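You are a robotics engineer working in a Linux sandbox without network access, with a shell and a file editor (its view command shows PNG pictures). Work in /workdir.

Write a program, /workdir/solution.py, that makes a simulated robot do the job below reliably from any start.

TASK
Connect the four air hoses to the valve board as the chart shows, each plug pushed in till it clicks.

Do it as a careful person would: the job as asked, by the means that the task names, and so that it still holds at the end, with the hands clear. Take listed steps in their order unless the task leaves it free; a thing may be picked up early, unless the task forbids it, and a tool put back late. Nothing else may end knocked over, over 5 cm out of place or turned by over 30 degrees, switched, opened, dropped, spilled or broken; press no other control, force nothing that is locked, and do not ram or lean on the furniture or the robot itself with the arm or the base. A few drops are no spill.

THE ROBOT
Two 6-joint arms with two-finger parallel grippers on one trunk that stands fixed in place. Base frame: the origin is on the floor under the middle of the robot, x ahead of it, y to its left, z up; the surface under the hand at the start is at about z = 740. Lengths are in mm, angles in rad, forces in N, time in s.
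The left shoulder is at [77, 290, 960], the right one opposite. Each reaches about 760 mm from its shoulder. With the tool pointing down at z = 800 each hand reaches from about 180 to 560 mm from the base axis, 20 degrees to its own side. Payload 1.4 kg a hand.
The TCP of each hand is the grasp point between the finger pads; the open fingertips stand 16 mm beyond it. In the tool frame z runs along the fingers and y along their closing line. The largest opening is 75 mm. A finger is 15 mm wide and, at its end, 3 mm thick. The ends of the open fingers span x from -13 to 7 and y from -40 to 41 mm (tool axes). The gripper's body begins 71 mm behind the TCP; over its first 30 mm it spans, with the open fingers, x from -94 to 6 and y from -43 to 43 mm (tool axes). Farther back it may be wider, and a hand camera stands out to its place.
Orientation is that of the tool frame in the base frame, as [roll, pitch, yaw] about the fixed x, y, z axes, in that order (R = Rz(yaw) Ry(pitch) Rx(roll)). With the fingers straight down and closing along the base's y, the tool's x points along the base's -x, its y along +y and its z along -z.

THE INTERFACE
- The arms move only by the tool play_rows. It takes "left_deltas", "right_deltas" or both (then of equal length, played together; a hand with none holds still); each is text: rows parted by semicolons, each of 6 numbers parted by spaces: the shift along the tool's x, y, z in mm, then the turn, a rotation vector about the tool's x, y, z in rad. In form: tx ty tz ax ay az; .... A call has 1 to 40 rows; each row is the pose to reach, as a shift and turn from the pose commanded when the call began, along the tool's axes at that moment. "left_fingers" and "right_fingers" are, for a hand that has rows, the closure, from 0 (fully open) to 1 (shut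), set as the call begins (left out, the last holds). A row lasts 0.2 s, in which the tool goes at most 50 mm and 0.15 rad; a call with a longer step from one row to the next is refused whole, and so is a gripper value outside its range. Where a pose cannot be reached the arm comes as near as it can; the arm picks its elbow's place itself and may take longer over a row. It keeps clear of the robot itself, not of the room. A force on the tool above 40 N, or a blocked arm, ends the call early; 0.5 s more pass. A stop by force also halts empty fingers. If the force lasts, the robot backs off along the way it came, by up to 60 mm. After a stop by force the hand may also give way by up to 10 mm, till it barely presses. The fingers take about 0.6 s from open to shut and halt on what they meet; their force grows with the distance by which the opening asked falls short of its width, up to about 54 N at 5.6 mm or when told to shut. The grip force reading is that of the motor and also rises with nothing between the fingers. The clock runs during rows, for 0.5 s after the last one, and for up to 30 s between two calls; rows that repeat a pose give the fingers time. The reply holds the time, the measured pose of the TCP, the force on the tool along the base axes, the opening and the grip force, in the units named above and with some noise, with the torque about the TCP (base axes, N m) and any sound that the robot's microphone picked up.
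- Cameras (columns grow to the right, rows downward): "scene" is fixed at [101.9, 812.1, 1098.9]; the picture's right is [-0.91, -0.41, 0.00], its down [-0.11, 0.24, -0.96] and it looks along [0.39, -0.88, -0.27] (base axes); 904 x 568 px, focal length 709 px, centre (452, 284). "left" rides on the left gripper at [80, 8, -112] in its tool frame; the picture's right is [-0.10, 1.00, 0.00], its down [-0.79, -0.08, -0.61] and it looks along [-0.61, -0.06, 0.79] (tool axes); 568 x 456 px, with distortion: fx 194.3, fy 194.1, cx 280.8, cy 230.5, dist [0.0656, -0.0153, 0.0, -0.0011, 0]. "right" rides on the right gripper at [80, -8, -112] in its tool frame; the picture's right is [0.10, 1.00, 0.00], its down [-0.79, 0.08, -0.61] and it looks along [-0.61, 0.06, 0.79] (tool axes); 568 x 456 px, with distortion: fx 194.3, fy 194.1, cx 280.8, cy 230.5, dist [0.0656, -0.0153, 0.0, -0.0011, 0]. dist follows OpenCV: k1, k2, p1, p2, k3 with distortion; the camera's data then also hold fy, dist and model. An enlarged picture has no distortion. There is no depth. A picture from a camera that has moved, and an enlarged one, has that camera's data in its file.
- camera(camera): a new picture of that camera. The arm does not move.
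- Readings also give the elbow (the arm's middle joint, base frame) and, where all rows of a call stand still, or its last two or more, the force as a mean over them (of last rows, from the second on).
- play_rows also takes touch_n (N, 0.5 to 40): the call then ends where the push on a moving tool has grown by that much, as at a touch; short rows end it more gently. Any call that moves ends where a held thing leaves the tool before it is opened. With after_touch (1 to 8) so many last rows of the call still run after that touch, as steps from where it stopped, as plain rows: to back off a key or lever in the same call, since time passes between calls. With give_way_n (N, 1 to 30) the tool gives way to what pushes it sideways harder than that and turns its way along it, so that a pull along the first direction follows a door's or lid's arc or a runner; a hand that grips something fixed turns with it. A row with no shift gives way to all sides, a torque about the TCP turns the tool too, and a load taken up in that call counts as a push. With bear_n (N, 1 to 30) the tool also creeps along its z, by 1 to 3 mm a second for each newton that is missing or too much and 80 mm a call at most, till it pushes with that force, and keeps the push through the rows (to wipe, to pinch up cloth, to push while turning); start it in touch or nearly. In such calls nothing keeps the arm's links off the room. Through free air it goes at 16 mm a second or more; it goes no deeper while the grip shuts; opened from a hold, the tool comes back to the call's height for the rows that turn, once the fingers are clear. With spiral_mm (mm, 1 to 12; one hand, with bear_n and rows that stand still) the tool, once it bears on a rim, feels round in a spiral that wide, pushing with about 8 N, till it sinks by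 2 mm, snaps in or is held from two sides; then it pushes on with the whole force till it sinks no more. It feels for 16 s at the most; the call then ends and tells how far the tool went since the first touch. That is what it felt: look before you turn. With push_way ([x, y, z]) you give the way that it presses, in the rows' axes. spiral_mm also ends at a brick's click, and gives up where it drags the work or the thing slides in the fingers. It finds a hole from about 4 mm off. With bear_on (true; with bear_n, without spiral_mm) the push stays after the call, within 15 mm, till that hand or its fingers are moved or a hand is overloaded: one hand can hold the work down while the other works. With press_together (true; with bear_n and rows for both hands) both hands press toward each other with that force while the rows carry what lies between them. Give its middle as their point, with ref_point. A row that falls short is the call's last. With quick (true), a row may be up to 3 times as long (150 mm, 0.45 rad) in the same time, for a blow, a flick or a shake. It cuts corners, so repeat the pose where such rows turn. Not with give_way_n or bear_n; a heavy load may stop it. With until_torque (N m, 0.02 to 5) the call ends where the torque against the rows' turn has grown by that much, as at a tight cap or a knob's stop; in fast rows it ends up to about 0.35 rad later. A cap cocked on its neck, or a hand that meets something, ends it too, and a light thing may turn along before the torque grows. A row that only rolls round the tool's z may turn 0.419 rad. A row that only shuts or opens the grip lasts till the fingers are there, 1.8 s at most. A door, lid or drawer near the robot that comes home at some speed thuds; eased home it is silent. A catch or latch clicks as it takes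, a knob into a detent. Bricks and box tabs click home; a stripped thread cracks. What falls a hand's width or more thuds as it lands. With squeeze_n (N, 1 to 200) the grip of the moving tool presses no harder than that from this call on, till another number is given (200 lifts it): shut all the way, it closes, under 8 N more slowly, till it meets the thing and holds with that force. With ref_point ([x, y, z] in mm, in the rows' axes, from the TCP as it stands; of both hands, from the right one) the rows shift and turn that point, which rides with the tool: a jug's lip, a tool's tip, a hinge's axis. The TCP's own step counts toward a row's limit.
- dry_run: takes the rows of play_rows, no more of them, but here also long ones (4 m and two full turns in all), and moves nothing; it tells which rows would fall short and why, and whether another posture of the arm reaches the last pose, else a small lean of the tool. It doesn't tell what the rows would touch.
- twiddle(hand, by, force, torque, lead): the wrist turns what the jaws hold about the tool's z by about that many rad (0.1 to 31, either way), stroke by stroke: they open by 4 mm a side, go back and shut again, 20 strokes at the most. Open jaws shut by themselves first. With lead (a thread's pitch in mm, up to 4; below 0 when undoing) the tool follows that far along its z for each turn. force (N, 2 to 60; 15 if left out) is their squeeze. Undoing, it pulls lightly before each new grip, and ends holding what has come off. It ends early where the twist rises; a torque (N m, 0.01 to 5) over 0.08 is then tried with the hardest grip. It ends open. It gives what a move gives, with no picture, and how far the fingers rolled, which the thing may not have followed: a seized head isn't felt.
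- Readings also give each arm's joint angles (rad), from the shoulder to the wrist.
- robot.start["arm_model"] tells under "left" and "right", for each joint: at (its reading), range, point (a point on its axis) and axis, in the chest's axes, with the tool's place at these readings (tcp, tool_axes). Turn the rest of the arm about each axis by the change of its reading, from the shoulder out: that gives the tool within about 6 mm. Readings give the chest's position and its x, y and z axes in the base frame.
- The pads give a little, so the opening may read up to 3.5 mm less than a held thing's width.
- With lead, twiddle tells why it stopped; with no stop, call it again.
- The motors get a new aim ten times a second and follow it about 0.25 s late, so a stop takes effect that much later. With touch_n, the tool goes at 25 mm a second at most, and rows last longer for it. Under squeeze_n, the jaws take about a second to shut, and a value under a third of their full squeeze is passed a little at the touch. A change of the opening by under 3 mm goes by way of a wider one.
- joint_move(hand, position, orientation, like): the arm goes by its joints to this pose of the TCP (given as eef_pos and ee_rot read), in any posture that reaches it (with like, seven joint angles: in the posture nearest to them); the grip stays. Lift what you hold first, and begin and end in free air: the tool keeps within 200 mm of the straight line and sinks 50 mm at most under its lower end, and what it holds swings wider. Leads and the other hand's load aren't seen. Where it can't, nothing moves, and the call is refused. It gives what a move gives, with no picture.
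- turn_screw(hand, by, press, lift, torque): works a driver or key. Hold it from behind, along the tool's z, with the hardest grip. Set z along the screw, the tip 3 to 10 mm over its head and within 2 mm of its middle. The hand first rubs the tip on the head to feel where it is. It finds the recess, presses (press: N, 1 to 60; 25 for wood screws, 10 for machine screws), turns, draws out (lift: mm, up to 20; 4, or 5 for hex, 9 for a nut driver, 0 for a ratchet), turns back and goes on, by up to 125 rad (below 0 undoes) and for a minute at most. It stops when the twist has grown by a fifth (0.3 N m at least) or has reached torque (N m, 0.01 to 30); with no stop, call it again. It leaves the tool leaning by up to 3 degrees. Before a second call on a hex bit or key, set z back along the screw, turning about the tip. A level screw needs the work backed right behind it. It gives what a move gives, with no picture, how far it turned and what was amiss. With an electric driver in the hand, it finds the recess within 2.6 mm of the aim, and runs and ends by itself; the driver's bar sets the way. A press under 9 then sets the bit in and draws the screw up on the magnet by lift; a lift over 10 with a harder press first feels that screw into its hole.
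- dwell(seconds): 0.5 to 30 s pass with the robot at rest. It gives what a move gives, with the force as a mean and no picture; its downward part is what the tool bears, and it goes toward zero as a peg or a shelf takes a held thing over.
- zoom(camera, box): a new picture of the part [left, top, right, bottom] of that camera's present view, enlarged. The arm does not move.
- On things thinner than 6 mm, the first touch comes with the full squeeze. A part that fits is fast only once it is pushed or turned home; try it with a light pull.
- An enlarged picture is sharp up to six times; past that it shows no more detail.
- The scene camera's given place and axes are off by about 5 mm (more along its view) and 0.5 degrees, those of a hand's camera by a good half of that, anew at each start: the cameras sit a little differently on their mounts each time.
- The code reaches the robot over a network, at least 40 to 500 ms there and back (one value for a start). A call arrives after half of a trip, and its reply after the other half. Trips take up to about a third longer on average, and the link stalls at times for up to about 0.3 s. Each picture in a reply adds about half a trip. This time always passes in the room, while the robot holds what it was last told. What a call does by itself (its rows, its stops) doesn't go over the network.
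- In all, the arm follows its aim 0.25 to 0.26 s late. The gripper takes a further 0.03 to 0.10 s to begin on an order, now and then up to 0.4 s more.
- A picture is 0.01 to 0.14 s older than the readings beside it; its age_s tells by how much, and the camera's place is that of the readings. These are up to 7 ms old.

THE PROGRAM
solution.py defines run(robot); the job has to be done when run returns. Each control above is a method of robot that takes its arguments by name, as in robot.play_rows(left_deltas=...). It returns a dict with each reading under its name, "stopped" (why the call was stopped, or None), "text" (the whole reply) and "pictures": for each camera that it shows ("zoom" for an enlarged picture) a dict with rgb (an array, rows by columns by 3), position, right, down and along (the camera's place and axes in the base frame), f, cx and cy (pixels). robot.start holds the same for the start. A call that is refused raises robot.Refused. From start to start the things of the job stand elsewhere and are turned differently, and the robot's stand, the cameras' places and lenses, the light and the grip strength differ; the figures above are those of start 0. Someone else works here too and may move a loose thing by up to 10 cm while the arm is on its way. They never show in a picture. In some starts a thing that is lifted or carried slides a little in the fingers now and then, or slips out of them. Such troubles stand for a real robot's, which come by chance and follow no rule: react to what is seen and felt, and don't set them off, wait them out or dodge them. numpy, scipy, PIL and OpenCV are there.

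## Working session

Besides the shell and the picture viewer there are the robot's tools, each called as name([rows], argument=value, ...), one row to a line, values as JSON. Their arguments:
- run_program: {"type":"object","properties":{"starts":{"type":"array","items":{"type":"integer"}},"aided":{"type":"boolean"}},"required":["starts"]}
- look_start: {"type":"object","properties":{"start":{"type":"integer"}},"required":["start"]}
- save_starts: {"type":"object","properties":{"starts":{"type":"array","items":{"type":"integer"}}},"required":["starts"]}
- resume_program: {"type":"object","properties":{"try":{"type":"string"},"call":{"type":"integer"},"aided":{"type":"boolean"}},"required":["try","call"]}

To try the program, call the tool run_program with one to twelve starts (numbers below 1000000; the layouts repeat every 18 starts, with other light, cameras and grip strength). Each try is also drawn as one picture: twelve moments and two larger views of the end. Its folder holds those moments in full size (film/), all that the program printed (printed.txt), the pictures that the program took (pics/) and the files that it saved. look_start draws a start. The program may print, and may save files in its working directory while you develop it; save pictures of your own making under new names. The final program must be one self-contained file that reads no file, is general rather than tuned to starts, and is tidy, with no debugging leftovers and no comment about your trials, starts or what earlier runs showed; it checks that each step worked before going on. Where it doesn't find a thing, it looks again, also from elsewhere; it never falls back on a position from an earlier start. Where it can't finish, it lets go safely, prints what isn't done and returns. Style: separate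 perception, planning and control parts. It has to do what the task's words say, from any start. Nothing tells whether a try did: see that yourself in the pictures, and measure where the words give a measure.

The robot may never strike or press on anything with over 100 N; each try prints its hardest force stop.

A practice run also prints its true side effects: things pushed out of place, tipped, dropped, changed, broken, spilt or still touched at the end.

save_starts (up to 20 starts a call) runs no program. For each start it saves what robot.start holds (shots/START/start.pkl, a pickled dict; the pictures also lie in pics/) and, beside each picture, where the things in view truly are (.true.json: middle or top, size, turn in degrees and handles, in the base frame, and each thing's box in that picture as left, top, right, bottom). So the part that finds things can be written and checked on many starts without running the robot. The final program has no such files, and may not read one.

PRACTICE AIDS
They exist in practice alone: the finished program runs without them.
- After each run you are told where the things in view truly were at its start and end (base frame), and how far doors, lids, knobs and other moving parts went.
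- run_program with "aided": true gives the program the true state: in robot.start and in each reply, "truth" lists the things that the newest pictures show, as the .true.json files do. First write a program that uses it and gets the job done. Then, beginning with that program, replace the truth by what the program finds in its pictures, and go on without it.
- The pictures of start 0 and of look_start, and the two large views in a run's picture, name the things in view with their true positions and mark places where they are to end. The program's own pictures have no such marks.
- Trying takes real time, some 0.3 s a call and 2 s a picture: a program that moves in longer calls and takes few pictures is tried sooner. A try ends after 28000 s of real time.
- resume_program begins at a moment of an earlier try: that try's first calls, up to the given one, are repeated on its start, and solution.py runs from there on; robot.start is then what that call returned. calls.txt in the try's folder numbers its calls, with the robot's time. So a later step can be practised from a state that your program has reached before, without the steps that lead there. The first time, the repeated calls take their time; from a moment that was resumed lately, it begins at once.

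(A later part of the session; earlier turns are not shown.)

```bash
cd /workdir/dev; cat d_plug.py d2_sense.py
```

```text
# ======================================================================================================
# Perception: plugs and hoses
# ======================================================================================================
def table_tint(view):
    """The table's colour in this picture, scaled to a mean of one."""
    x, y = np.meshgrid(np.arange(-190.0, -30.0, 4.0), np.arange(-220.0, 220.0, 4.0))
    pixels = view.pixels(np.stack([x, y, np.zeros_like(x)], -1))
    colours = sample(view.rgb, pixels)[view.shows(pixels)].astype(float)
    tint = np.median(colours[colours.sum(1) >= np.median(colours.sum(1))], axis=0)
    return tint / tint.mean()


class Colours:
    """How strongly each pixel shows each hose colour, with the table taken as grey."""

    def __init__(self, rgb, tint):
        balanced = cv2.GaussianBlur(rgb.astype(np.float32), (0, 0), 0.7) / tint.astype(np.float32)
        r, g, b = np.moveaxis(balanced, -1, 0)
        self.light = balanced.mean(-1)
        self.strength = {"red": r - np.maximum(g, b), "green": g - np.maximum(r, b), "blue": b - r,
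                         "yellow": np.minimum(r, g) - b}
        top = balanced.max(-1) + 12
        self.black = top < 12 + 0.3 * np.percentile(self.light, 80)
        self.mask = {"red": self.strength["red"] > 0.38 * top,
                     "green": (self.strength["green"] > 0.14 * top) & (g - r > 0.3 * top),
                     "blue": (self.strength["blue"] > 0.38 * top) & (b > 1.1 * g),
                     "yellow": (self.strength["yellow"] > 0.33 * top) & (r > 0.95 * g)}


HEXAGON = HEX_CORNER * np.array([[0, np.cos(a), np.sin(a)] for a in np.radians(np.arange(0, 360, 60))])
FACE_NORMALS = (HEXAGON + np.roll(HEXAGON, -1, 0)) / (2 * HEX_FLAT)


def body_edges(eye):
    """Points on the edges of a plug's coloured body that show from `eye` (both in the plug's frame).

    Returns the points, the edges' directions, a point of a face inside each, and whether it is an outline.
    """
    back, front = HEXAGON - [BODY_HALF, 0, 0], HEXAGON + [BODY_HALF, 0, 0]
    side_shows, back_shows = FACE_NORMALS @ eye > HEX_FLAT + 0.03 * np.linalg.norm(eye), eye[0] < -BODY_HALF - 5
    edges = []
    for i in range(6):
        j, face = (i + 1) % 6, FACE_NORMALS[i] * HEX_FLAT
        if side_shows[i]:
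            edges.append((front[i], front[j], face, True))
        if side_shows[i] or back_shows:
            edges.append((back[i], back[j], face if side_shows[i] else [-BODY_HALF, 0, 0], side_shows[i] != back_shows))
        if side_shows[i] or side_shows[j]:
            edges.append((back[j], front[j], FACE_NORMALS[i if side_shows[i] else j] * HEX_FLAT,
                          side_shows[i] != side_shows[j]))
    rows = [(a + (b - a) * t, unit(b - a), inside, outline) for a, b, inside, outline in edges
            for t in np.linspace(0.16, 0.84, 8 if abs(b - a)[0] > 1 else 5)]
    return tuple(np.array(column) for column in zip(*rows))


def match_body(view, colours, colour, plug, reach, creases):
    """Where the picture shows the edges of a plug that lies within `reach` of the pose `plug`."""
    points, ways, insides, outline = body_edges(plug.inverse()(view.camera.p))
    pixels = view.pixels(plug(points))
    along = view.pixels(plug(points + ways)) - pixels
    normals = along[:, ::-1] * [1, -1] / np.linalg.norm(along, axis=1, keepdims=True)
    normals *= np.sign(((pixels - view.pixels(plug(insides))) * normals).sum(1, keepdims=True))
    scale = view.f / np.linalg.norm(plug.p - view.camera.p)
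    side = int(np.clip(np.rint(0.9 * scale), 3, 6)) * 2
    offsets = 0.5 * np.arange(-side - int(2 * reach * scale) - 2, side + int(2 * reach * scale) + 3)
    lines = pixels[:, None] + offsets[:, None] * normals[:, None]
    rows, inner = np.arange(len(points)), slice(side, -side)
    strength, light, mask = (ndimage.gaussian_filter1d(sample(layer, lines), 1.2, axis=1) for layer in
                             (colours.strength[colour], np.log(colours.light + 10), colours.mask[colour] * np.float32(1)))
    before, after = mask[:, :-2 * side], mask[:, 2 * side:]
    slope = np.where(outline[:, None], -np.gradient(strength, axis=1), np.abs(np.gradient(light, axis=1)))[:, inner]
    border = (before > 0.6) & (strength[:, 2 * side:] < 0.6 * strength[:, :-2 * side])
    fits = np.where(outline[:, None], border, creases & (before > 0.6) & (after > 0.6) & (slope > 0.008))
    top = np.where(fits, slope, 0)[:, 1:-1].argmax(1) + 1
    good = (fits[rows, top] & (slope[rows, top] >= np.maximum(slope[rows, top - 1], slope[rows, top + 1]))
            & view.shows(pixels, 4))
    offset = offsets[inner][top] + 0.5 * peak_offset(slope[rows, top - 1], slope[rows, top], slope[rows, top + 1])
    seen = pixels + offset[:, None] * normals
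    return points[good], seen[good], normals[good], outline[good], outline.sum()


def fit_plug(view, colours, colour, guess, spread, start=None, reaches=(3.0, 2.0, 1.2, 0.8)):
    """Fit the coloured body to the picture; `spread` holds the guess's sigmas along and about its own axes.

    Returns the plug's pose and the share of its outline that the picture bears out.
    """
    def posed(step):
        return guess @ Pose(step[:3], turn([0, *step[4:]]) @ turn([step[3], 0, 0]))

    step = np.zeros(6) if start is None else start
    noise = 0.3 + 0.1 * view.f / np.linalg.norm(guess.p - view.camera.p)
    share = 0.0
    for reach in reaches:
        points, seen, normals, outline, count = match_body(view, colours, colour, posed(step), reach, reach < 1.5)
        if outline.sum() < 10:
            return guess, 0.0
        step, _, errors = fit(lambda s: ((view.pixels(posed(s)(points)) - seen) * normals).sum(1) / noise, step,
                              np.zeros(6), 3 * prior(spread), POSE_STEPS, max(1.5, 2.5 * reach), 5)
        share = (np.abs(errors[outline]) < 2).sum() / count
    return posed(step), share


def plug_likeness(view, mask, plugs):
    """How well the coloured pixels fit each of the poses: body and collar coloured, nut and flanks not."""
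    body = np.array([(x, y, 0) for x in (-7, 0, 7) for y in (-5, 0, 5)])
    collar = np.array([(-15, 0, 0), (-18, 0, 0), (-22, 0, 0), (-26, 0, 0)])
    nut = np.array([(19, -4, 0), (19, 4, 0), (24, 0, 0), (29, 0, 0)])
    flanks = np.array([(x, side * y, 0) for x, y in ((-21, 7), (-25, 7), (-4, 14), (5, 14)) for side in (-1, 1)])
    points = np.concatenate([body, collar, nut, flanks])
    weights = np.concatenate([np.full(len(part), weight / len(part)) for part, weight in
                              ((body, 0.5), (collar, 0.5), (nut, -0.5), (flanks, -0.6))])
    pixels = view.pixels(np.array([plug(points) for plug in plugs]))
    return sample(mask.astype(np.float32), pixels) @ weights


@dataclass
class Plug:
    colour: str
    pose: Pose
    quality: float


def table_grid(low, high, step, z):
    x, y = np.meshgrid(np.arange(low[0], high[0], step), np.arange(low[1], high[1], step), indexing="ij")
    return np.stack([x, y, np.full_like(x, z)], -1)


LYING_SPREAD = (6.0, 6.0, 1.0, 0.15, 0.08, 0.4)


def lying_plugs(view, colours, colour, low, high, spread=LYING_SPREAD):
    """The plugs of a colour that lie on the table between the corners `low` and `high`, the surest first."""
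    grid = table_grid(low, high, 1.0, HEX_FLAT)
    mask = colours.mask[colour]
    depth = cv2.distanceTransform(sample(mask.astype(np.uint8), view.pixels(grid)), cv2.DIST_L2, 5)
    blobs, count = ndimage.label(depth > 5.0)
    plugs = []
    for blob in range(1, count + 1):
        spots = grid[blobs == blob]
        if len(spots) > 900:
            continue
        tries = [flat_pose(*(spots.mean(0) + [dx, dy, 0]), heading) for dx in (-3, 0, 3) for dy in (-3, 0, 3)
                 for heading in np.radians(np.arange(0, 360, 7.5))]
        likeness = plug_likeness(view, mask, tries)
        if likeness.max() < 0.55:
            continue
        pose, share = fit_plug(view, colours, colour, tries[likeness.argmax()], spread)
        likeness = plug_likeness(view, mask, [pose])[0]
        if share > 0.4 and likeness > 0.55:
            plugs.append(Plug(colour, pose, share * likeness))
    return sorted(plugs, key=lambda plug: -plug.quality)


def seated_silhouette(view, port):
    return silhouette(view, plug_at_port(port, SEATED_DEPTH))


def silhouette(view, plug):
    """The pixels that a plug's body and collar cover, with a little room round them."""
    corners = np.concatenate([1.25 * HEXAGON + [x, 0, 0] for x in (-BODY_HALF - 2, NUT_END)] +
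                             [0.7 * HEXAGON + [COLLAR_END - 2, 0, 0]])
    pixels = np.clip(view.pixels(plug(corners)), -5000, 5000).astype(np.int32)
    return cv2.fillConvexPoly(np.zeros(view.rgb.shape[:2], np.uint8), cv2.convexHull(pixels), 1) > 0


@dataclass
class Sight:
    view: View
    colours: Colours


@dataclass
class Table:
    """What a round of pictures shows of the table."""
    sights: list
    plugs: list = field(default_factory=list)

    def cluttered(self, points, plug):
        """Which points lie in something coloured other than `plug`: all pictures that show them have to agree."""
        points = np.reshape(points, (-1, 1, 3))
        points = np.pad(points, ((0, -len(points) % 64), (0, 0), (0, 0)), "edge").reshape(-1, 64, 3), len(points)
        points, count = points
        agreed, seen = np.ones((len(COLOURS), *points.shape[:2]), bool), np.zeros(points.shape[:2], bool)
        for sight in self.sights:
            view, pixels = sight.view, sight.view.pixels(points)
            hidden = silhouette(view, plug.pose) | sight.colours.black
            shown = view.shows(pixels) & (sample(hidden.astype(np.uint8), pixels) == 0)
            room = 2 * int(1.2 * view.f / np.linalg.norm(plug.pose.p - view.camera.p) + 0.5) + 1
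            for row, colour in enumerate(COLOURS):
                mask = cv2.dilate(sight.colours.mask[colour].astype(np.uint8), np.ones((room, room), np.uint8))
                agreed[row] &= ~shown | (sample(mask, pixels) > 0)
            seen |= shown
        return (agreed.any(0) & seen).ravel()[:count]


TABLE_CORNERS = ((-265.0, -420.0), (40.0, 460.0))


def find_plugs(sights, colour, seated, count):
    """The `count` surest loose plugs of a colour, from all pictures together."""
    found = []
    for sight in sights:
        for plug in lying_plugs(sight.view, sight.colours, colour, *TABLE_CORNERS):
            at_port = sight.view.on_plane(sight.view.pixels(plug.pose.p), 2, PORT_Z)
            taken = any(np.linalg.norm(at_port - plug_at_port(port, SEATED_DEPTH).p) < 14 for port in seated)
            on_board = plug.pose.p[0] > PLATE_FRONT and plug.pose.p[1] < PLATE_HALF
            if not taken and not on_board:
                found.append(plug)
    plugs = []
    for plug in sorted(found, key=lambda plug: -plug.quality):
        same = [other for other in plugs if np.linalg.norm(other.pose.p - plug.pose.p) < 14]
        if same:
            same[0].quality += plug.quality
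        else:
            plugs.append(plug)
    return sorted(plugs, key=lambda plug: -plug.quality)[:count]


def refit_plug(sight, colour, guess, spread, starts):
    """The best fit of a plug from several starts about `guess`, with the share of its outline that was found."""
    fits = [fit_plug(sight.view, sight.colours, colour, guess, spread, np.array(start, float)) for start in starts]
    return Plug(colour, *max(fits, key=lambda result: result[1]))


def locate_port(view, port):
    """Where the picture shows a port's mouth, from the edge of its golden ring; None if too little of it shows."""
    gold, blue = goldness(view.rgb), view.rgb[..., 2].astype(np.float32)
    angles = np.radians(np.arange(-20, 201, 4))
    spokes = np.stack([np.zeros_like(angles), np.cos(angles), np.sin(angles)], 1)
    middle, rows = port_point(port), np.arange(len(angles))
    for reach in (5.0, 2.5, 1.0):
        radii = RING_RADII[1] + np.arange(-reach - 1, reach + 1.01, 0.1)
        pixels = view.pixels(middle + spokes[:, None] * radii[:, None])
        golds, blues = (ndimage.gaussian_filter1d(sample(layer, pixels), 2, axis=1) for layer in (gold, blue))
        rim = (golds[:, :-20] > 0.12) & (golds[:, 20:] < 0.5 * golds[:, :-20]) & (blues[:, 20:] > 1.5 * blues[:, :-20])
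        drop = np.where(rim, golds[:, 8:-12] - golds[:, 12:-8], 0)[:, ::-1]
        strong = (drop >= ndimage.maximum_filter1d(drop, 15, axis=1)) & (drop > 0.5 * drop.max(1, keepdims=True))
        good = strong.any(1) & view.shows(pixels).all(1)
        if good.sum() < 14:
            return None
        edge = (middle + spokes * radii[10:-10][::-1][strong.argmax(1), None])[good]
        shift, _, errors = fit(lambda s: (np.linalg.norm(edge - middle - [0, *s], axis=1) - RING_RADII[1]) / 0.15,
                               np.zeros(2), np.zeros(2), prior([4.0, 4.0]), POSE_STEPS[:2], 2 * reach)
        middle = middle + [0, *shift]
    return middle if (np.abs(errors) < 2).sum() >= 14 else None


# ======================================================================================================
# Perception: the chart
# ======================================================================================================
def chart_dots(view, colours):
    """The chart's black dots as (pixel, colour of the line that hangs from it), in the upright picture."""
    light = colours.light[::-1, ::-1]
    masks = np.array([colours.mask[colour][::-1, ::-1] for colour in COLOURS])
    dark = (light < 0.5 * cv2.morphologyEx(light, cv2.MORPH_CLOSE, np.ones((31, 31), np.uint8))) & ~masks.any(0)
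    depth = cv2.distanceTransform(dark.astype(np.uint8), cv2.DIST_L2, 5)
    blobs, count = ndimage.label((depth > 2.7) & (depth >= 0.8 * ndimage.maximum_filter(depth, 9)))
    dots = []
    for blob, box in enumerate(ndimage.find_objects(blobs), 1):
        rows, columns = np.nonzero(blobs[box] == blob)
        row, column = int(box[0].start + rows.mean()), int(box[1].start + columns.mean())
        radius = depth[box].max()
        below = masks[:, row + int(1.3 * radius):row + int(4 * radius), max(column - int(radius), 0):column + int(radius) + 1]
        if np.ptp(rows) < 2 * radius and np.ptp(columns) < 2 * radius and below.size:
            lengths = below.any(2).mean(1)
            if lengths.max() > 0.6:
                dots.append((np.array([column, row]), COLOURS[lengths.argmax()]))
    return dots


def read_chart(view, colours):
    """The hose colour for each port, from the chart's row of dots, which runs as the ports do; None if unclear."""
    dots = sorted(chart_dots(view, colours), key=lambda dot: dot[0][0])
    for (first, _), (last, _) in itertools.combinations(dots, 2):
        if last[0] - first[0] < 100:
            continue
        across = unit((last - first)[::-1] * [1.0, -1.0])
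        row = [colour for pixel, colour in dots if abs((pixel - first) @ across) < 4]
        if sorted(row) == sorted(COLOURS * 2):
            return row
    return None
```

```bash
cd /workdir/dev; cat e_arm.py g_plan.py
```

```text
# ======================================================================================================
# The arm's model
# ======================================================================================================
JOINTS = [0, 1, 3, 4, 5, 6]
ELBOW, WRIST_YAW = 2, 4
STIFFNESS = np.array([80.0, 80.0, 80.0, 10.0, 10.0, 10.0]) * 1000
FRICTION = np.array([7.8, 7.0, 16.0, 14.0, 12.0, 11.5]) / 1000
FRICTION_UNDER_LOAD = np.array([0, 1.8, 0, 0, 0, 0]) / 1000
FRICTION_BIAS = np.array([-0.5, -2.5, -3.5, 0, 0, 0]) / 1000
LEVER = np.array([1, 1, 1, 200, 200, 200.0])


def read_pose(readings, hand):
    return Pose(np.array(readings[hand + "_eef_pos"], float),
                Rotation.from_euler("xyz", readings[hand + "_ee_rot"]).as_matrix())


def frame(position, axes):
    return Pose(np.array(position, float), Rotation.from_matrix(np.array(axes, float).T).as_matrix())


def camera_pose(picture):
    return frame(picture["position"], [picture["right"], picture["down"], picture["along"]])


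class Chain:
    """One arm's joints as the robot describes them, in the base frame."""

    def __init__(self, start, hand):
        model, chest = start["arm_model"][hand], frame(start["chest position"], start["chest axes"])
        self.zero, self.limits = np.array(model["at"])[JOINTS], np.array(model["range"])[JOINTS]
        self.points = chest(np.array(model["point"])[JOINTS])
        self.axes = np.array([unit(chest.R @ axis) for axis in np.array(model["axis"])[JOINTS]])
        self.skews = np.cross(np.eye(3), self.axes[:, None])
        self.tool_at_zero = chest @ frame(model["tcp"], model["tool_axes"])

    def links(self, q):
        """The tool's pose, and each joint's axis and a point on it; q may hold many postures."""
        angles = (q - self.zero)[..., None, None]
        turns = np.eye(3) + np.sin(angles) * self.skews + (1 - np.cos(angles)) * (self.skews @ self.skews)
        shifts = self.points - apply(turns, self.points)
        poses = list(itertools.accumulate((Pose(shifts[..., i, :], turns[..., i, :, :]) for i in range(6)),
                                          Pose.__matmul__))
        R, p = np.stack([pose.R for pose in poses], -3), np.stack([pose.p for pose in poses], -2)
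        return poses[-1] @ self.tool_at_zero, apply(R, self.axes), apply(R, self.points) + p

    def tool(self, q):
        return self.links(q)[0]

    def jacobian(self, q, point=(0, 0, 0)):
        tool, axes, points = self.links(q)
        return np.vstack([np.cross(axes, tool(point) - points).T, axes.T])

    def gravity(self, q):
        """The weight's torque at each joint in N m, from rough masses of the links."""
        tool, axes, points = self.links(q)
        centres = np.stack([points[..., 0, :], points[..., 1:3, :].mean(-2), points[..., 2:4, :].mean(-2),
                            points[..., 4, :], points[..., 5, :], tool([-35.0, 0, -95])], -2)
        carried = np.triu(np.ones((6, 6))) * [0, 1.4, 1.0, 0.45, 0.4, 0.7]
        moments = carried @ centres - carried.sum(1, keepdims=True) * points
        return (axes * np.cross(moments, [0, 0, -9.81e-3])).sum(-1)

    def solve(self, pose, q, low=-np.inf, high=np.inf):
        """The posture near q and within the bounds that comes nearest to `pose`, and by how many mm it misses."""
        q = np.broadcast_to(q, pose.p.shape[:-1] + (6,))
        for _ in range(25):
            tool, axes, points = self.links(q)
            miss = tool.step_to(pose) * LEVER
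            slopes = np.concatenate([np.cross(axes, tool.p[..., None, :] - points), axes], -1) * LEVER
            normal = slopes @ np.swapaxes(slopes, -1, -2) + 30 * np.eye(6)
            change = np.linalg.solve(normal, apply(slopes, miss)[..., None])[..., 0]
            change *= np.minimum(1, 0.5 / (np.abs(change).max(-1, keepdims=True) + 1e-9))
            before, q = q, np.clip(q + change, low, high)
            if np.abs(q - before).max() < 1e-4:
                break
        return q, np.linalg.norm(miss, axis=-1)

    def friction(self, q):
        """By how much each joint stays behind its aim after moving down, and after moving up."""
        band = FRICTION + FRICTION_UNDER_LOAD * np.abs(self.gravity(q))
        return np.array([-band, band]) + FRICTION_BIAS


class Calibration:
    """Where the tool and its camera truly are in the board's frame at given joint readings.

    It is learnt from pictures of the board: the joints' offsets, their sag and backlash under the arm's weight,
    the camera's seat and the board's place.
    """
    OFFSET, SAG, LASH, SEAT, BOARD = (slice(i, i + 6) for i in range(0, 30, 6))
    MEAN = np.r_[np.zeros(24), 475.0, 0.0, TABLE_Z, np.zeros(3)]
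    SIGMA = np.r_[0.015, 0.015, 0.015, 0.05, 0.05, 0.05, 1e-4, 0.002, 0.002, 0.01, 0.01, 0.01, 1e-4, 1e-3, 1e-3,
                  0.004, 0.004, 0.004, 2.5, 2.5, 4.0, 0.006, 0.006, 0.006, 100, 100, 6, 0.01, 0.01, 0.3]
    SCATTER = np.array([0.35, 0.35, 0.35, 0.002, 0.002, 0.002])

    def __init__(self, chain, mount):
        self.chain, self.mount = chain, mount
        self.values = self.MEAN.copy()
        self.sightings = []

    def joints(self, q, values, torque=None):
        torque = self.chain.gravity(q) if torque is None else torque
        return q + values[self.OFFSET] + values[self.SAG] * torque + values[self.LASH] * np.tanh(torque / 0.1)

    def board(self, values=None):
        place = (self.values if values is None else values)[self.BOARD]
        return Pose(place[:3], turn(place[3:]))

    def seat(self, values=None):
        error = (self.values if values is None else values)[self.SEAT]
        return self.mount @ Pose(error[:3], turn(error[3:]))

    def tool(self, q):
        return self.board().inverse() @ self.chain.tool(self.joints(q, self.values))

    def camera(self, q):
        return self.tool(q) @ self.seat()

    def solve(self, pose, q, margin=0.035):
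        """The joint readings near q that bring the tool nearest to `pose`, and by how many mm it misses."""
        low, high = self.chain.limits.T + [[margin], [-margin]]
        for _ in range(2):
            error = self.joints(q, self.values) - q
            true, miss = self.chain.solve(self.board() @ pose, q + error, low + error, high + error)
            q = true - error
        return q, miss

    def learn(self, q, fix):
        spread = np.linalg.inv(fix.information + prior([300.0] * 3, [1.0] * 3)) + np.diag(self.SCATTER ** 2)
        self.sightings.append((q, fix.view.camera.p, fix.view.camera.R, np.linalg.cholesky(np.linalg.inv(spread)).T))
        q, p, R, weights = (np.array(column) for column in zip(*self.sightings))
        torque = self.chain.gravity(q)

        def residuals(values):
            cameras = self.board(values).inverse() @ self.chain.tool(self.joints(q, values, torque)) @ self.seat(values)
            return apply(weights, Pose(p, R).step_to(cameras)).ravel()

        for scale in ((1e3, 3.0) if len(q) < 6 else (3.0,)):
            self.values = fit(residuals, self.values, self.MEAN, prior(self.SIGMA), self.SIGMA * 2e-3, scale, 6)[0]


# ======================================================================================================
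# Planning
# ======================================================================================================
@dataclass
class Grip:
    """A way to take a lying plug: the tool's pose in the plug's level frame, and the way in."""
    lean: float
    roll: float
    skew: float
    gap: float
    tool: Pose
    up: np.ndarray
    cost: float

    @property
    def turned_back(self):
        return abs(self.skew) > np.pi / 2


def make_grip(lean, roll, skew):
    """Angles in degrees: fingers leaning along the plug, tipped to its side, and askew to it (shutting turns it)."""
    askew = abs((skew + 90) % 180 - 90)
    cost = ((lean - 37) / 10) ** 2 * (abs(skew) < 90) + (roll / 15) ** 2 + (askew / 17) ** 2
    lean, roll, skew, askew = np.radians([lean, roll, skew, askew])
    gap = 2 * HEX_CORNER / np.cos(askew) + 19 * np.tan(askew) + 9.5
    depth = (HEX_FLAT - (gap / 2 + 1) * abs(np.sin(roll))) / np.cos(roll)
    tipped = Pose(np.zeros(3), turn([0, 0, skew]) @ turn([roll, 0, 0]))
    upright = tool_pose([-2.5, 0, -depth], 0, lean)
    return Grip(lean, roll, skew, gap, tipped @ upright.moved(-upright.R @ FINGER_TIP), tipped.R[:, 2], cost)


LEANS = (36, 30, 42)
PLUGGING_GRIPS = [make_grip(*angles) for angles in
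                  itertools.product(LEANS, (0, 8, -8, 16, -16), (0, 8, -8, 16, -16, 24, -24))]
LAYING_GRIPS = [make_grip(*angles) for angles in
                itertools.product((0, 15, 28), (0, 10, -10, 18, -18), (0, 15, -15, 180, 165, -165))]
HOVER = 70.0


def hand_points(gap):
    """Points on the outside of the fingers, the gripper's body and the camera, in the tool's frame."""
    z = np.linspace(FINGER_DEPTHS[0], FINGER_DEPTHS[-1], 12)
    front, thickness = (np.interp(z, FINGER_DEPTHS, sizes) for sizes in (FINGER_FRONTS, FINGER_THICKNESS))
    fingers = [np.c_[FINGER_TIP[0] + (front - FINGER_TIP[0]) * share, side * (gap / 2 + 2 + (thickness - 2) * width), z]
               for share, width in ((0, 1), (0.5, 0.7), (1, 0)) for side in (-1, 1)]
    body = list(itertools.product(np.linspace(-94, 6, 6), (-43, 43), (-74, -101)))
    camera = CAMERA_MIDDLE + CAMERA_HALF * np.array(list(itertools.product((-1, 0, 1), repeat=3)))
    return np.concatenate([*fingers, body, camera])


def fixtures(seated):
    """Boxes, as lowest and highest corner, round the board, what stands beside and behind it, and seated plugs."""
    boxes = [((0, -PLATE_HALF, -50), (70, PLATE_HALF, BLOCK_TOP)), ((10, -92, -50), (70, 92, 102)),
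             ((PLATE_FRONT, -PLATE_HALF - 8, -50), (80, PLATE_HALF + 8, PLATE_TOP)),
             ((-5, -700, -50), (200, -250, 55)), ((55, -700, -50), (300, 700, 120)), ((85, -700, -50), (300, 700, 300))]
    boxes += [((-40, PORT_Y[port] - 9, PORT_Z - 9), (0, PORT_Y[port] + 9, PORT_Z + 9)) for port in seated]
    return np.array(boxes, float)


def clearance(points, boxes):
    """The least distance from each set of points to the boxes; below zero inside one."""
    beyond = np.maximum(boxes[:, 0] - points[..., None, :], points[..., None, :] - boxes[:, 1])
    distance = np.linalg.norm(np.maximum(beyond, 0), axis=-1) + np.minimum(beyond.max(-1), 0)
    return distance.min((-1, -2))


def finger_room(grip):
    """Points of the room that the fingers pass on their way down and in, in the plug's level frame."""
    across = np.linspace(HEX_CORNER + 2.5, grip.gap / 2 + 3, 4)
    points = np.array(list(itertools.product((-9, -4, 1, 6, 11), np.r_[across, -across], (-5, 2, 10, 20, 32))), float)
    return points @ turn([0, 0, grip.skew]).T + np.outer(points[:, 2], [*grip.up[:2], 0])


@dataclass
class Step:
    """Take a plug with an arm, and either push it into a port or lay it down at a better place."""
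    arm: object
    plug: Plug
    grip: Grip
    cost: float
    port: int = None
    place: Pose = None


class Planner:
    """Chooses the next step from what lies where, what each arm can reach and what has failed so far."""

    def __init__(self, arms, chart):
        self.arms, self.chart = arms, chart
        self.seated, self.failures = set(), []
        self.middle = {arm.hand: arm.model.solve(tool_pose([-110, 40 * arm.side, 40], 0, 0.5), arm.chain.zero)[0]
                       for arm in arms}
        self.pushers = {(arm.hand, port) for arm in arms for port in range(len(PORT_Y)) if self.can_push(arm, port)}

    def reaches(self, arm, poses, margin=0.05):
        q, miss = arm.model.solve(poses, self.middle[arm.hand], margin)
        return (miss < 1) & (q[..., ELBOW] > 0.5)

    def can_push(self, arm, port):
        poses = [plug_at_port(port, SEATED_DEPTH + 25) @ make_grip(lean, 0, 0).tool for lean in LEANS]
        return PORT_Y[port] * arm.side > -100 and self.reaches(arm, stack(poses)).all()

    def open_ports(self, colour):
        return [port for port, wanted in enumerate(self.chart) if wanted == colour and port not in self.seated]

    def grip_costs(self, arm, plug, grips, table=None):
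        """What speaks against each grip: awkward angles, a narrow pass by the board, and things under the fingers."""
        level = plug.pose.levelled()
        tools = level @ stack([grip.tool for grip in grips])
        ups = np.array([grip.up for grip in grips]) @ level.R.T
        hands = np.array([tools[i](hand_points(grip.gap)) for i, grip in enumerate(grips)])
        room = np.min([clearance(hands + height * ups[:, None], fixtures(self.seated)) for height in (0, 18, 36)], 0)
        costs = np.array([grip.cost for grip in grips]) + (np.clip(8 - room, 0, None) / 4) ** 2
        usable = np.flatnonzero(room > 0)
        for height, margin in ((0, 0.05), (HOVER, 0.035)):
            if len(usable):
                usable = usable[self.reaches(arm, tools.moved(height * ups)[usable], margin)]
        if table is not None and len(usable):
            points = level(np.array([finger_room(grips[i]) for i in usable]))
            blocked = table.cluttered(points, plug).reshape(points.shape[:2])
            for other in table.plugs:
                if np.linalg.norm(other.pose.p - plug.pose.p) > 12:
                    blocked |= np.linalg.norm(points - other.pose([18, 0, 0]), axis=-1) < 11
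            costs[usable] += 2.5 * np.sqrt(blocked.sum(1) / 4)
        return np.where(np.isin(np.arange(len(grips)), usable), costs, np.inf)

    def best_grip(self, arm, plug, grips, table=None):
        costs = self.grip_costs(arm, plug, grips, table)
        for hand, colour, place, grip in self.failures:
            if (hand, colour) == (arm.hand, plug.colour) and np.linalg.norm(place - plug.pose.p) < 40:
                costs += [1.0 + (other is grip) for other in grips]
        return grips[costs.argmin()], costs.min()

    def second_end_cost(self, other, port, last_port):
        """How hard the hose's other plug will be to take, once the hose has drawn it towards `port`."""
        way = (other.pose.p - port_point(port))[:2]
        drawn = max(np.linalg.norm(way) - HOSE_SPAN, 0)
        x, y = other.pose.p[:2] - drawn * unit(way)
        plug = Plug(other.colour, flat_pose(min(x, -min(drawn, 80)), y, HEX_FLAT, other.pose.heading), 1)
        costs = [self.best_grip(arm, plug, PLUGGING_GRIPS)[1] for arm in self.arms if (arm.hand, last_port) in self.pushers]
        return min([5.0, *costs])

    def plugging_steps(self, table):
        for plug, arm in itertools.product(table.plugs, self.arms):
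            ports = self.open_ports(plug.colour)
            grip, cost = self.best_grip(arm, plug, PLUGGING_GRIPS, table)
            others = [other for other in table.plugs if other.colour == plug.colour and other is not plug]
            for port in ports:
                if np.isinf(cost) or (arm.hand, port) not in self.pushers:
                    continue
                outlook = min(-plug.pose.p[0], 110) / 25
                if len(ports) == 1:
                    outlook += 1.0
                elif others:
                    last_port = sum(ports) - port
                    crossed = (others[0].pose.p[1] - plug.pose.p[1]) * (PORT_Y[last_port] - PORT_Y[port]) < 0
                    outlook += 2.0 * crossed + 0.6 * self.second_end_cost(others[0], port, last_port)
                else:
                    outlook += 4.0
                yield Step(arm, plug, grip, cost + outlook, port=port)

    def places(self, plug, table):
        """Places from which a plug could be taken to its port with ease, and what speaks against each."""
        ports = self.open_ports(plug.colour)
        places = stack([flat_pose(x, y, HEX_FLAT, plug.pose.heading + swing) for x, y, swing in itertools.product(
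            (-80, -110, -140, -170), np.arange(-240, 281, 40), np.radians(np.arange(-75, 76, 25)))])
        plain = places @ make_grip(35, 0, 0).tool
        handy = np.any([self.reaches(arm, plain, 0.3) for arm in self.arms
                        if any((arm.hand, port) in self.pushers for port in ports)], 0)
        for port in self.seated:
            if self.chart[port] == plug.colour:
                handy &= np.linalg.norm(places.p - port_point(port), axis=1) < HOSE_SPAN
        places = places[handy]
        around = np.array(list(itertools.product(np.arange(-14, 30, 4), np.arange(-20, 21, 4), (-5, 10))), float)
        points = np.array([places[i](around) for i in range(len(places.p))]).reshape(-1, len(around), 3)
        clutter = table.cluttered(points, plug).reshape(points.shape[:2]).sum(1) if len(points) else 0
        shift, swing = places.p - plug.pose.p, np.abs(wrap(places.heading - plug.pose.heading))
        backward = np.clip(-shift @ plug.pose.R[:, 0], 0, None)
        return places, np.sqrt(clutter / 4) + np.linalg.norm(shift, axis=1) / 120 + backward / 150 + 0.7 * swing

    def laying_steps(self, plug, table):
        places, drawbacks = self.places(plug, table)
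        for arm, turned_back in itertools.product(self.arms, (False, True)):
            grip, cost = self.best_grip(arm, plug, [g for g in LAYING_GRIPS if g.turned_back == turned_back], table)
            if np.isfinite(cost) and len(drawbacks):
                tools = places @ make_grip(np.degrees(grip.lean), 0, 180 * turned_back).tool
                total = np.where(self.reaches(arm, tools), drawbacks, np.inf)
                yield Step(arm, plug, grip, 8.0 + cost + total.min(), place=places[total.argmin()])

    def next_step(self, table):
        steps = list(self.plugging_steps(table))
        if not steps or min(step.cost for step in steps) > 8.5:
            steps += [step for plug in table.plugs for step in self.laying_steps(plug, table)]
        return min((step for step in steps if np.isfinite(step.cost)), key=lambda step: step.cost, default=None)
```

```bash
cd /workdir/dev; cat h_arm.py; cat z_dbg.py; cat z_res.py
```

```text
# ======================================================================================================
# Control: one arm
# ======================================================================================================
class Link:
    """The robot's controls, keeping the newest readings and counting the clicks that were heard."""

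    def __init__(self, robot):
        self.robot, self.readings, self.clicks = robot, robot.start, 0

    def call(self, control, **arguments):
        reply = getattr(self.robot, control)(**arguments)
        heard = " ".join(line for line in reply["text"].splitlines() if line.startswith("heard"))
        self.clicks += "snap" in heard or "click" in heard
        if "left_eef_pos" in reply:
            self.readings = reply
        return reply


class Arm:
    """Moves one arm to true poses in the board's frame, making up for its soft joints and their friction."""

    def __init__(self, link, hand):
        start = link.robot.start
        self.link, self.hand, self.side = link, hand, 1 if hand == "left" else -1
        self.chain = Chain(start, hand)
        self.lens = start["pictures"][hand]
        self.model = Calibration(self.chain, read_pose(start, hand).inverse() @ camera_pose(self.lens))
        self.aim = None

    def reading(self, name):
        return self.link.readings[f"{self.hand}_{name}"]

    def posture(self, tool=None):
        """The joint readings, made finer by the tool's pose, which is given to more digits."""
        tool = tool or read_pose(self.link.readings, self.hand)
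        return self.chain.solve(tool, np.array(self.reading("joint angles"))[JOINTS])[0]

    @property
    def tool(self):
        return self.model.tool(self.posture())

    @property
    def holds_plug(self):
        return 11.5 < self.reading("finger_gap") < 17.8

    def look(self, point, zoom):
        """An enlarged picture about `point`, placed by the calibration, and the posture it was taken in."""
        size = np.array(self.lens["rgb"].shape[1::-1])
        x, y, depth = self.model.camera(self.posture()).inverse()(point)
        flat = np.array([x, y]) / max(depth, 1.0)
        radial = min(flat @ flat, 2.5)
        bulge = 1 + np.dot(self.lens["dist"][:2], [radial, radial ** 2]) if "dist" in self.lens else 1
        half = size / zoom / 2
        middle = np.clip(flat * bulge * self.lens["f"] + [self.lens["cx"], self.lens["cy"]], half, size - half)
        box = [int(round(edge)) for edge in (*(middle - half), *(middle + half))]
        picture = self.link.call("zoom", camera=self.hand, box=box)["pictures"]["zoom"]
        q = self.posture(camera_pose(picture) @ self.model.mount.inverse())
        return View(picture["rgb"], self.model.camera(q), picture["f"], np.array([picture["cx"], picture["cy"]])), q

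    def take_aim(self):
        """Make the motors' aim known by setting it to where the arm is."""
        aim = np.clip(self.posture(), *(self.chain.limits.T + [[0.02], [-0.02]]))
        pose = self.chain.tool(aim)
        self.link.call("joint_move", hand=self.hand, position=pose.p.tolist(),
                       orientation=Rotation.from_matrix(pose.R).as_euler("xyz").tolist(),
                       like=np.insert(aim, 2, 0).tolist())
        self.aim = aim

    def play(self, aims, gap=None):
        """Lead the motors through these joint aims, a row each; False if the robot ended the call early."""
        if self.aim is None:
            self.take_aim()
        path = [self.aim]
        for aim in np.clip(aims, *(self.chain.limits.T + [[0.005], [-0.005]])):
            step = self.chain.tool(path[-1]).step_to(self.chain.tool(aim))
            parts = int(max(np.linalg.norm(step[:3]) / 44, np.linalg.norm(step[3:]) / 0.135)) + 1
            path += list(np.linspace(path[-1], aim, parts + 1)[1:])
        fingers = {} if gap is None else {self.hand + "_fingers": 1 - gap / FULL_GAP}
        for first in range(1, len(path), 40):
            part = np.array(path[first:first + 40])
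            rows = self.chain.tool(self.aim).inverse() @ self.chain.tool(part)
            text = "; ".join(" ".join(f"{value:.5f}" for value in row) for row in np.c_[rows.p, turn_of(rows.R)])
            reply = self.link.call("play_rows", **{self.hand + "_deltas": text}, **fingers)
            self.aim = part[-1]
            if reply["stopped"] or "out of reach" in reply["text"]:
                self.aim = None
                return False
        return True

    def set_gap(self, gap):
        if self.aim is None:
            self.take_aim()
        return self.play([self.aim] * 6, gap)

    def leading(self, postures):
        """Aims for these postures, each leading by as much as friction holds its joint back."""
        before = self.posture()
        lag = self.chain.friction(postures[-1])
        lead = np.zeros(6) if self.aim is None else np.clip(self.aim - before, *lag)
        aims = []
        for change, posture in zip(np.diff([before, *postures], axis=0), postures):
            lead = np.clip(lead + 14 * change, *lag)
            aims.append(posture + lead)
        return np.array(aims)

    def move(self, *poses, step=35.0, gap=None):
        """Go along straight lines through `poses`; False if they are out of reach or the robot stopped."""
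        q = self.posture()
        here, postures = self.model.tool(q), []
        for pose in poses:
            way = here.step_to(pose)
            parts = int(max(np.linalg.norm(way[:3]), 290 * np.linalg.norm(way[3:])) / step) + 1
            for share in np.arange(1, parts + 1) / parts:
                q, miss = self.model.solve(here.changed(way * share), q)
                if miss > 30:
                    return False
                postures.append(q)
            here = pose
        return self.play(self.leading(postures + postures[-1:] * 2), gap)

    def travel(self, pose, height=115.0, **options):
        """Go to `pose` by way of a height at which the fingers pass over everything."""
        ends = [end.moved([0, 0, height - end.p[2]]) for end in (self.tool, pose) if end.p[2] < height - 5]
        return self.move(*ends, pose, **options)

    def settle(self, pose, point, within, gap=None):
        """Bring a point of the tool to where `pose` has it, to `within` along the board's axes if it can."""
        goal = pose
        for _ in range(4):
            if not self.move(goal, step=6.0, gap=gap):
                return False
            error = pose(point) - self.tool(point)
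            if np.all(np.abs(error) < within):
                break
            goal = pose.moved(np.clip(0.5 * (goal.p - pose.p + error), -5, 5))
        return True

    def push_lead(self, q, point):
        """By how much the aims have to lead for a point of the tool to push towards the board with one newton."""
        return self.chain.jacobian(q, point)[:3].T @ self.model.board().R[:, 0] / STIFFNESS

    def press(self, pose, point, forces):
        """Hold `pose` while a point of the tool pushes towards the board with one force after the other."""
        q = self.model.solve(pose, self.posture())[0]
        return self.play(q + np.outer(forces, self.push_lead(q, point)))

    def rub(self, poses, point, force, sway):
        """Go through `poses`, pushing towards the board and swaying the wrist from side to side."""
        postures = self.model.solve(stack(poses), self.posture())[0]
        forces = force * np.minimum(np.arange(1, len(poses) + 1) / 2, 1)
        aims = self.leading(postures) + np.outer(forces, self.push_lead(postures[0], point))
        aims[:, WRIST_YAW] += sway * np.resize([0, 1, 0, -1], len(poses))
        return self.play(aims)


import pickle, time
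class Recorder:
    def __init__(s, robot):
        s.robot = robot; s.start = robot.start; s.Refused = robot.Refused; s.log = [('start', {}, robot.start)]; s.notes = []
    def __getattr__(s, name):
        def call(**kw):
            try: r = getattr(s.robot, name)(**kw)
            except s.Refused as e:
                LOG('REFUSED', name, str(e)[:300]); raise
            s.log.append((name, kw, r))
            extra = [l for l in r['text'].split('\n') if (not l.startswith(('left_', 'right_', 'left j', 'right j', 'chest', 'clock', 'truth', 'stops so')) and name not in ('zoom', 'camera')) or l.startswith('heard')]
            if extra: LOG('  TEXT', ' | '.join(extra)[:300])
            return r
        return call
def LOG(*a):
    print(len(REC.log) - 1, *a, file=LOGF, flush=True)
def DBG(kind, *a):
    d = np.degrees
    if kind == 'plan':
        table, s = a
        LOG('PLUGS', ' '.join(f'{p.colour[0]}({p.pose.p[0]:.0f},{p.pose.p[1]:.0f},{d(p.pose.heading):.0f};{p.quality:.1f})' for p in table.plugs), 'cpu %.0f real %.0f' % (time.process_time(), time.time() - T0))
        if s: LOG('STEP', s.arm.hand, s.plug.colour, s.plug.pose.p.round(), 'port', s.port is not None and PORT_NAMES[s.port], 'place', s.place and (s.place.p.round(), d(s.place.heading).round()), 'grip', d([s.grip.lean, s.grip.roll, s.grip.skew]).round(), 'cost %.1f' % s.cost)
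        REC.notes.append((len(REC.log) - 1, 'plan', [(p.colour, p.pose.p, p.pose.R) for p in table.plugs], sorted(JOB.planner.seated), {a.hand: a.model.values for a in JOB.arms}, JOB.tints))
    elif kind == 'pick':
        arm, p, g, c = a; LOG('  pick', p.pose.p, d(turn_of(p.pose.levelled().R.T @ p.pose.R))[:2], 'h %.0f q %.2f' % (d(p.pose.heading), p.quality), 'grip', d([g.lean, g.roll, g.skew]).round(), 'cost %.1f' % c)
    elif kind in ('down', 'shut'):
        arm, pose = a; e = pose.step_to(arm.tool); LOG('  ' + kind, e[:3], d(e[3:]), 'F', arm.reading('contact_force'), 'gap', arm.reading('finger_gap'), arm.reading('gripper_force'))
    elif kind == 'held':
        p, h = a; e = h.inverse() @ p.pose; LOG('  held', p.pose.p, 'change', e.p, d(turn_of(e.R)), 'q %.2f' % p.quality)
        REC.notes.append((len(REC.log) - 1, 'held', p.colour, p.pose.p, p.pose.R, h.p, h.R))
    elif kind == 'tip':
        arm, held, pose = a; t = held(PIN_TIP); LOG('    tip', arm.tool(t) - pose(t), 'F', arm.reading('contact_force'))
    elif kind == 'push':
        f, arm, held, pose = a; t = held(PIN_TIP); LOG('    push', f, arm.tool(t) - pose(t), d(pose.step_to(arm.tool)[3:]), 'F', arm.reading('contact_force'))
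    else: LOG('  ' + kind, *a)
_run, _init, _print = run, Job.__init__, print
def _jobinit(self, robot):
    global JOB
    JOB = self; _init(self, robot)
Job.__init__ = _jobinit
def print(*a, **k):
    _print(*a, **k)
    if not k: LOG('>>', *a)
def run(robot):
    global REC, LOGF, T0
    np.set_printoptions(precision=1, suppress=True, linewidth=200)
    REC = Recorder(robot); LOGF = open('dbg.txt', 'w'); T0 = time.time()
    try:
        _run(REC); REC.camera(camera='scene')
    finally:
        pickle.dump(REC.log, open('log.pkl', 'wb')); pickle.dump(REC.notes, open('notes.pkl', 'wb'))


def restore(robot, run, call):
    """job as it was at that call of an earlier try"""
    global JOB
    L = pickle.load(open(f'/workdir/runs/{run}/log.pkl', 'rb')); notes = pickle.load(open(f'/workdir/runs/{run}/notes.pkl', 'rb'))
    now = robot.start; robot.start = L[0][2]; robot.log[0] = L[0]
    job = Job(robot); job.link.readings = now if 'left_eef_pos' in now else [r for _, _, r in L[:call + 1] if 'left_eef_pos' in r][-1]
    plan = [n for n in notes if n[1] == 'plan' and n[0] <= call][-1]
    for arm in job.arms:
        arm.model.values = plan[4][arm.hand]; aim = None
        for n, kw, r in L[:call + 1]:
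            if n == 'joint_move' and kw['hand'] == arm.hand: aim = Pose(np.array(kw['position']), Rotation.from_euler('xyz', kw['orientation']).as_matrix())
            if n == 'play_rows' and arm.hand + '_deltas' in kw:
                row = np.array([float(v) for v in kw[arm.hand + '_deltas'].split(';')[-1].split()])
                aim = aim @ Pose(row[:3], turn(row[3:]))
                if r['stopped']: aim = read_pose(r, arm.hand)
        arm.aim = arm.chain.solve(aim, arm.posture())[0]
    job.tints = plan[5]; job.planner = Planner(job.arms, ['red', 'blue', 'blue', 'red', 'yellow', 'green', 'green', 'yellow']); job.planner.seated = set(plan[3])
    helds = [n for n in notes if n[1] == 'held' and n[0] <= call]
    job.held = Pose(helds[-1][3], helds[-1][4]) if helds else None
    return job
def _run(robot): body(robot)
```

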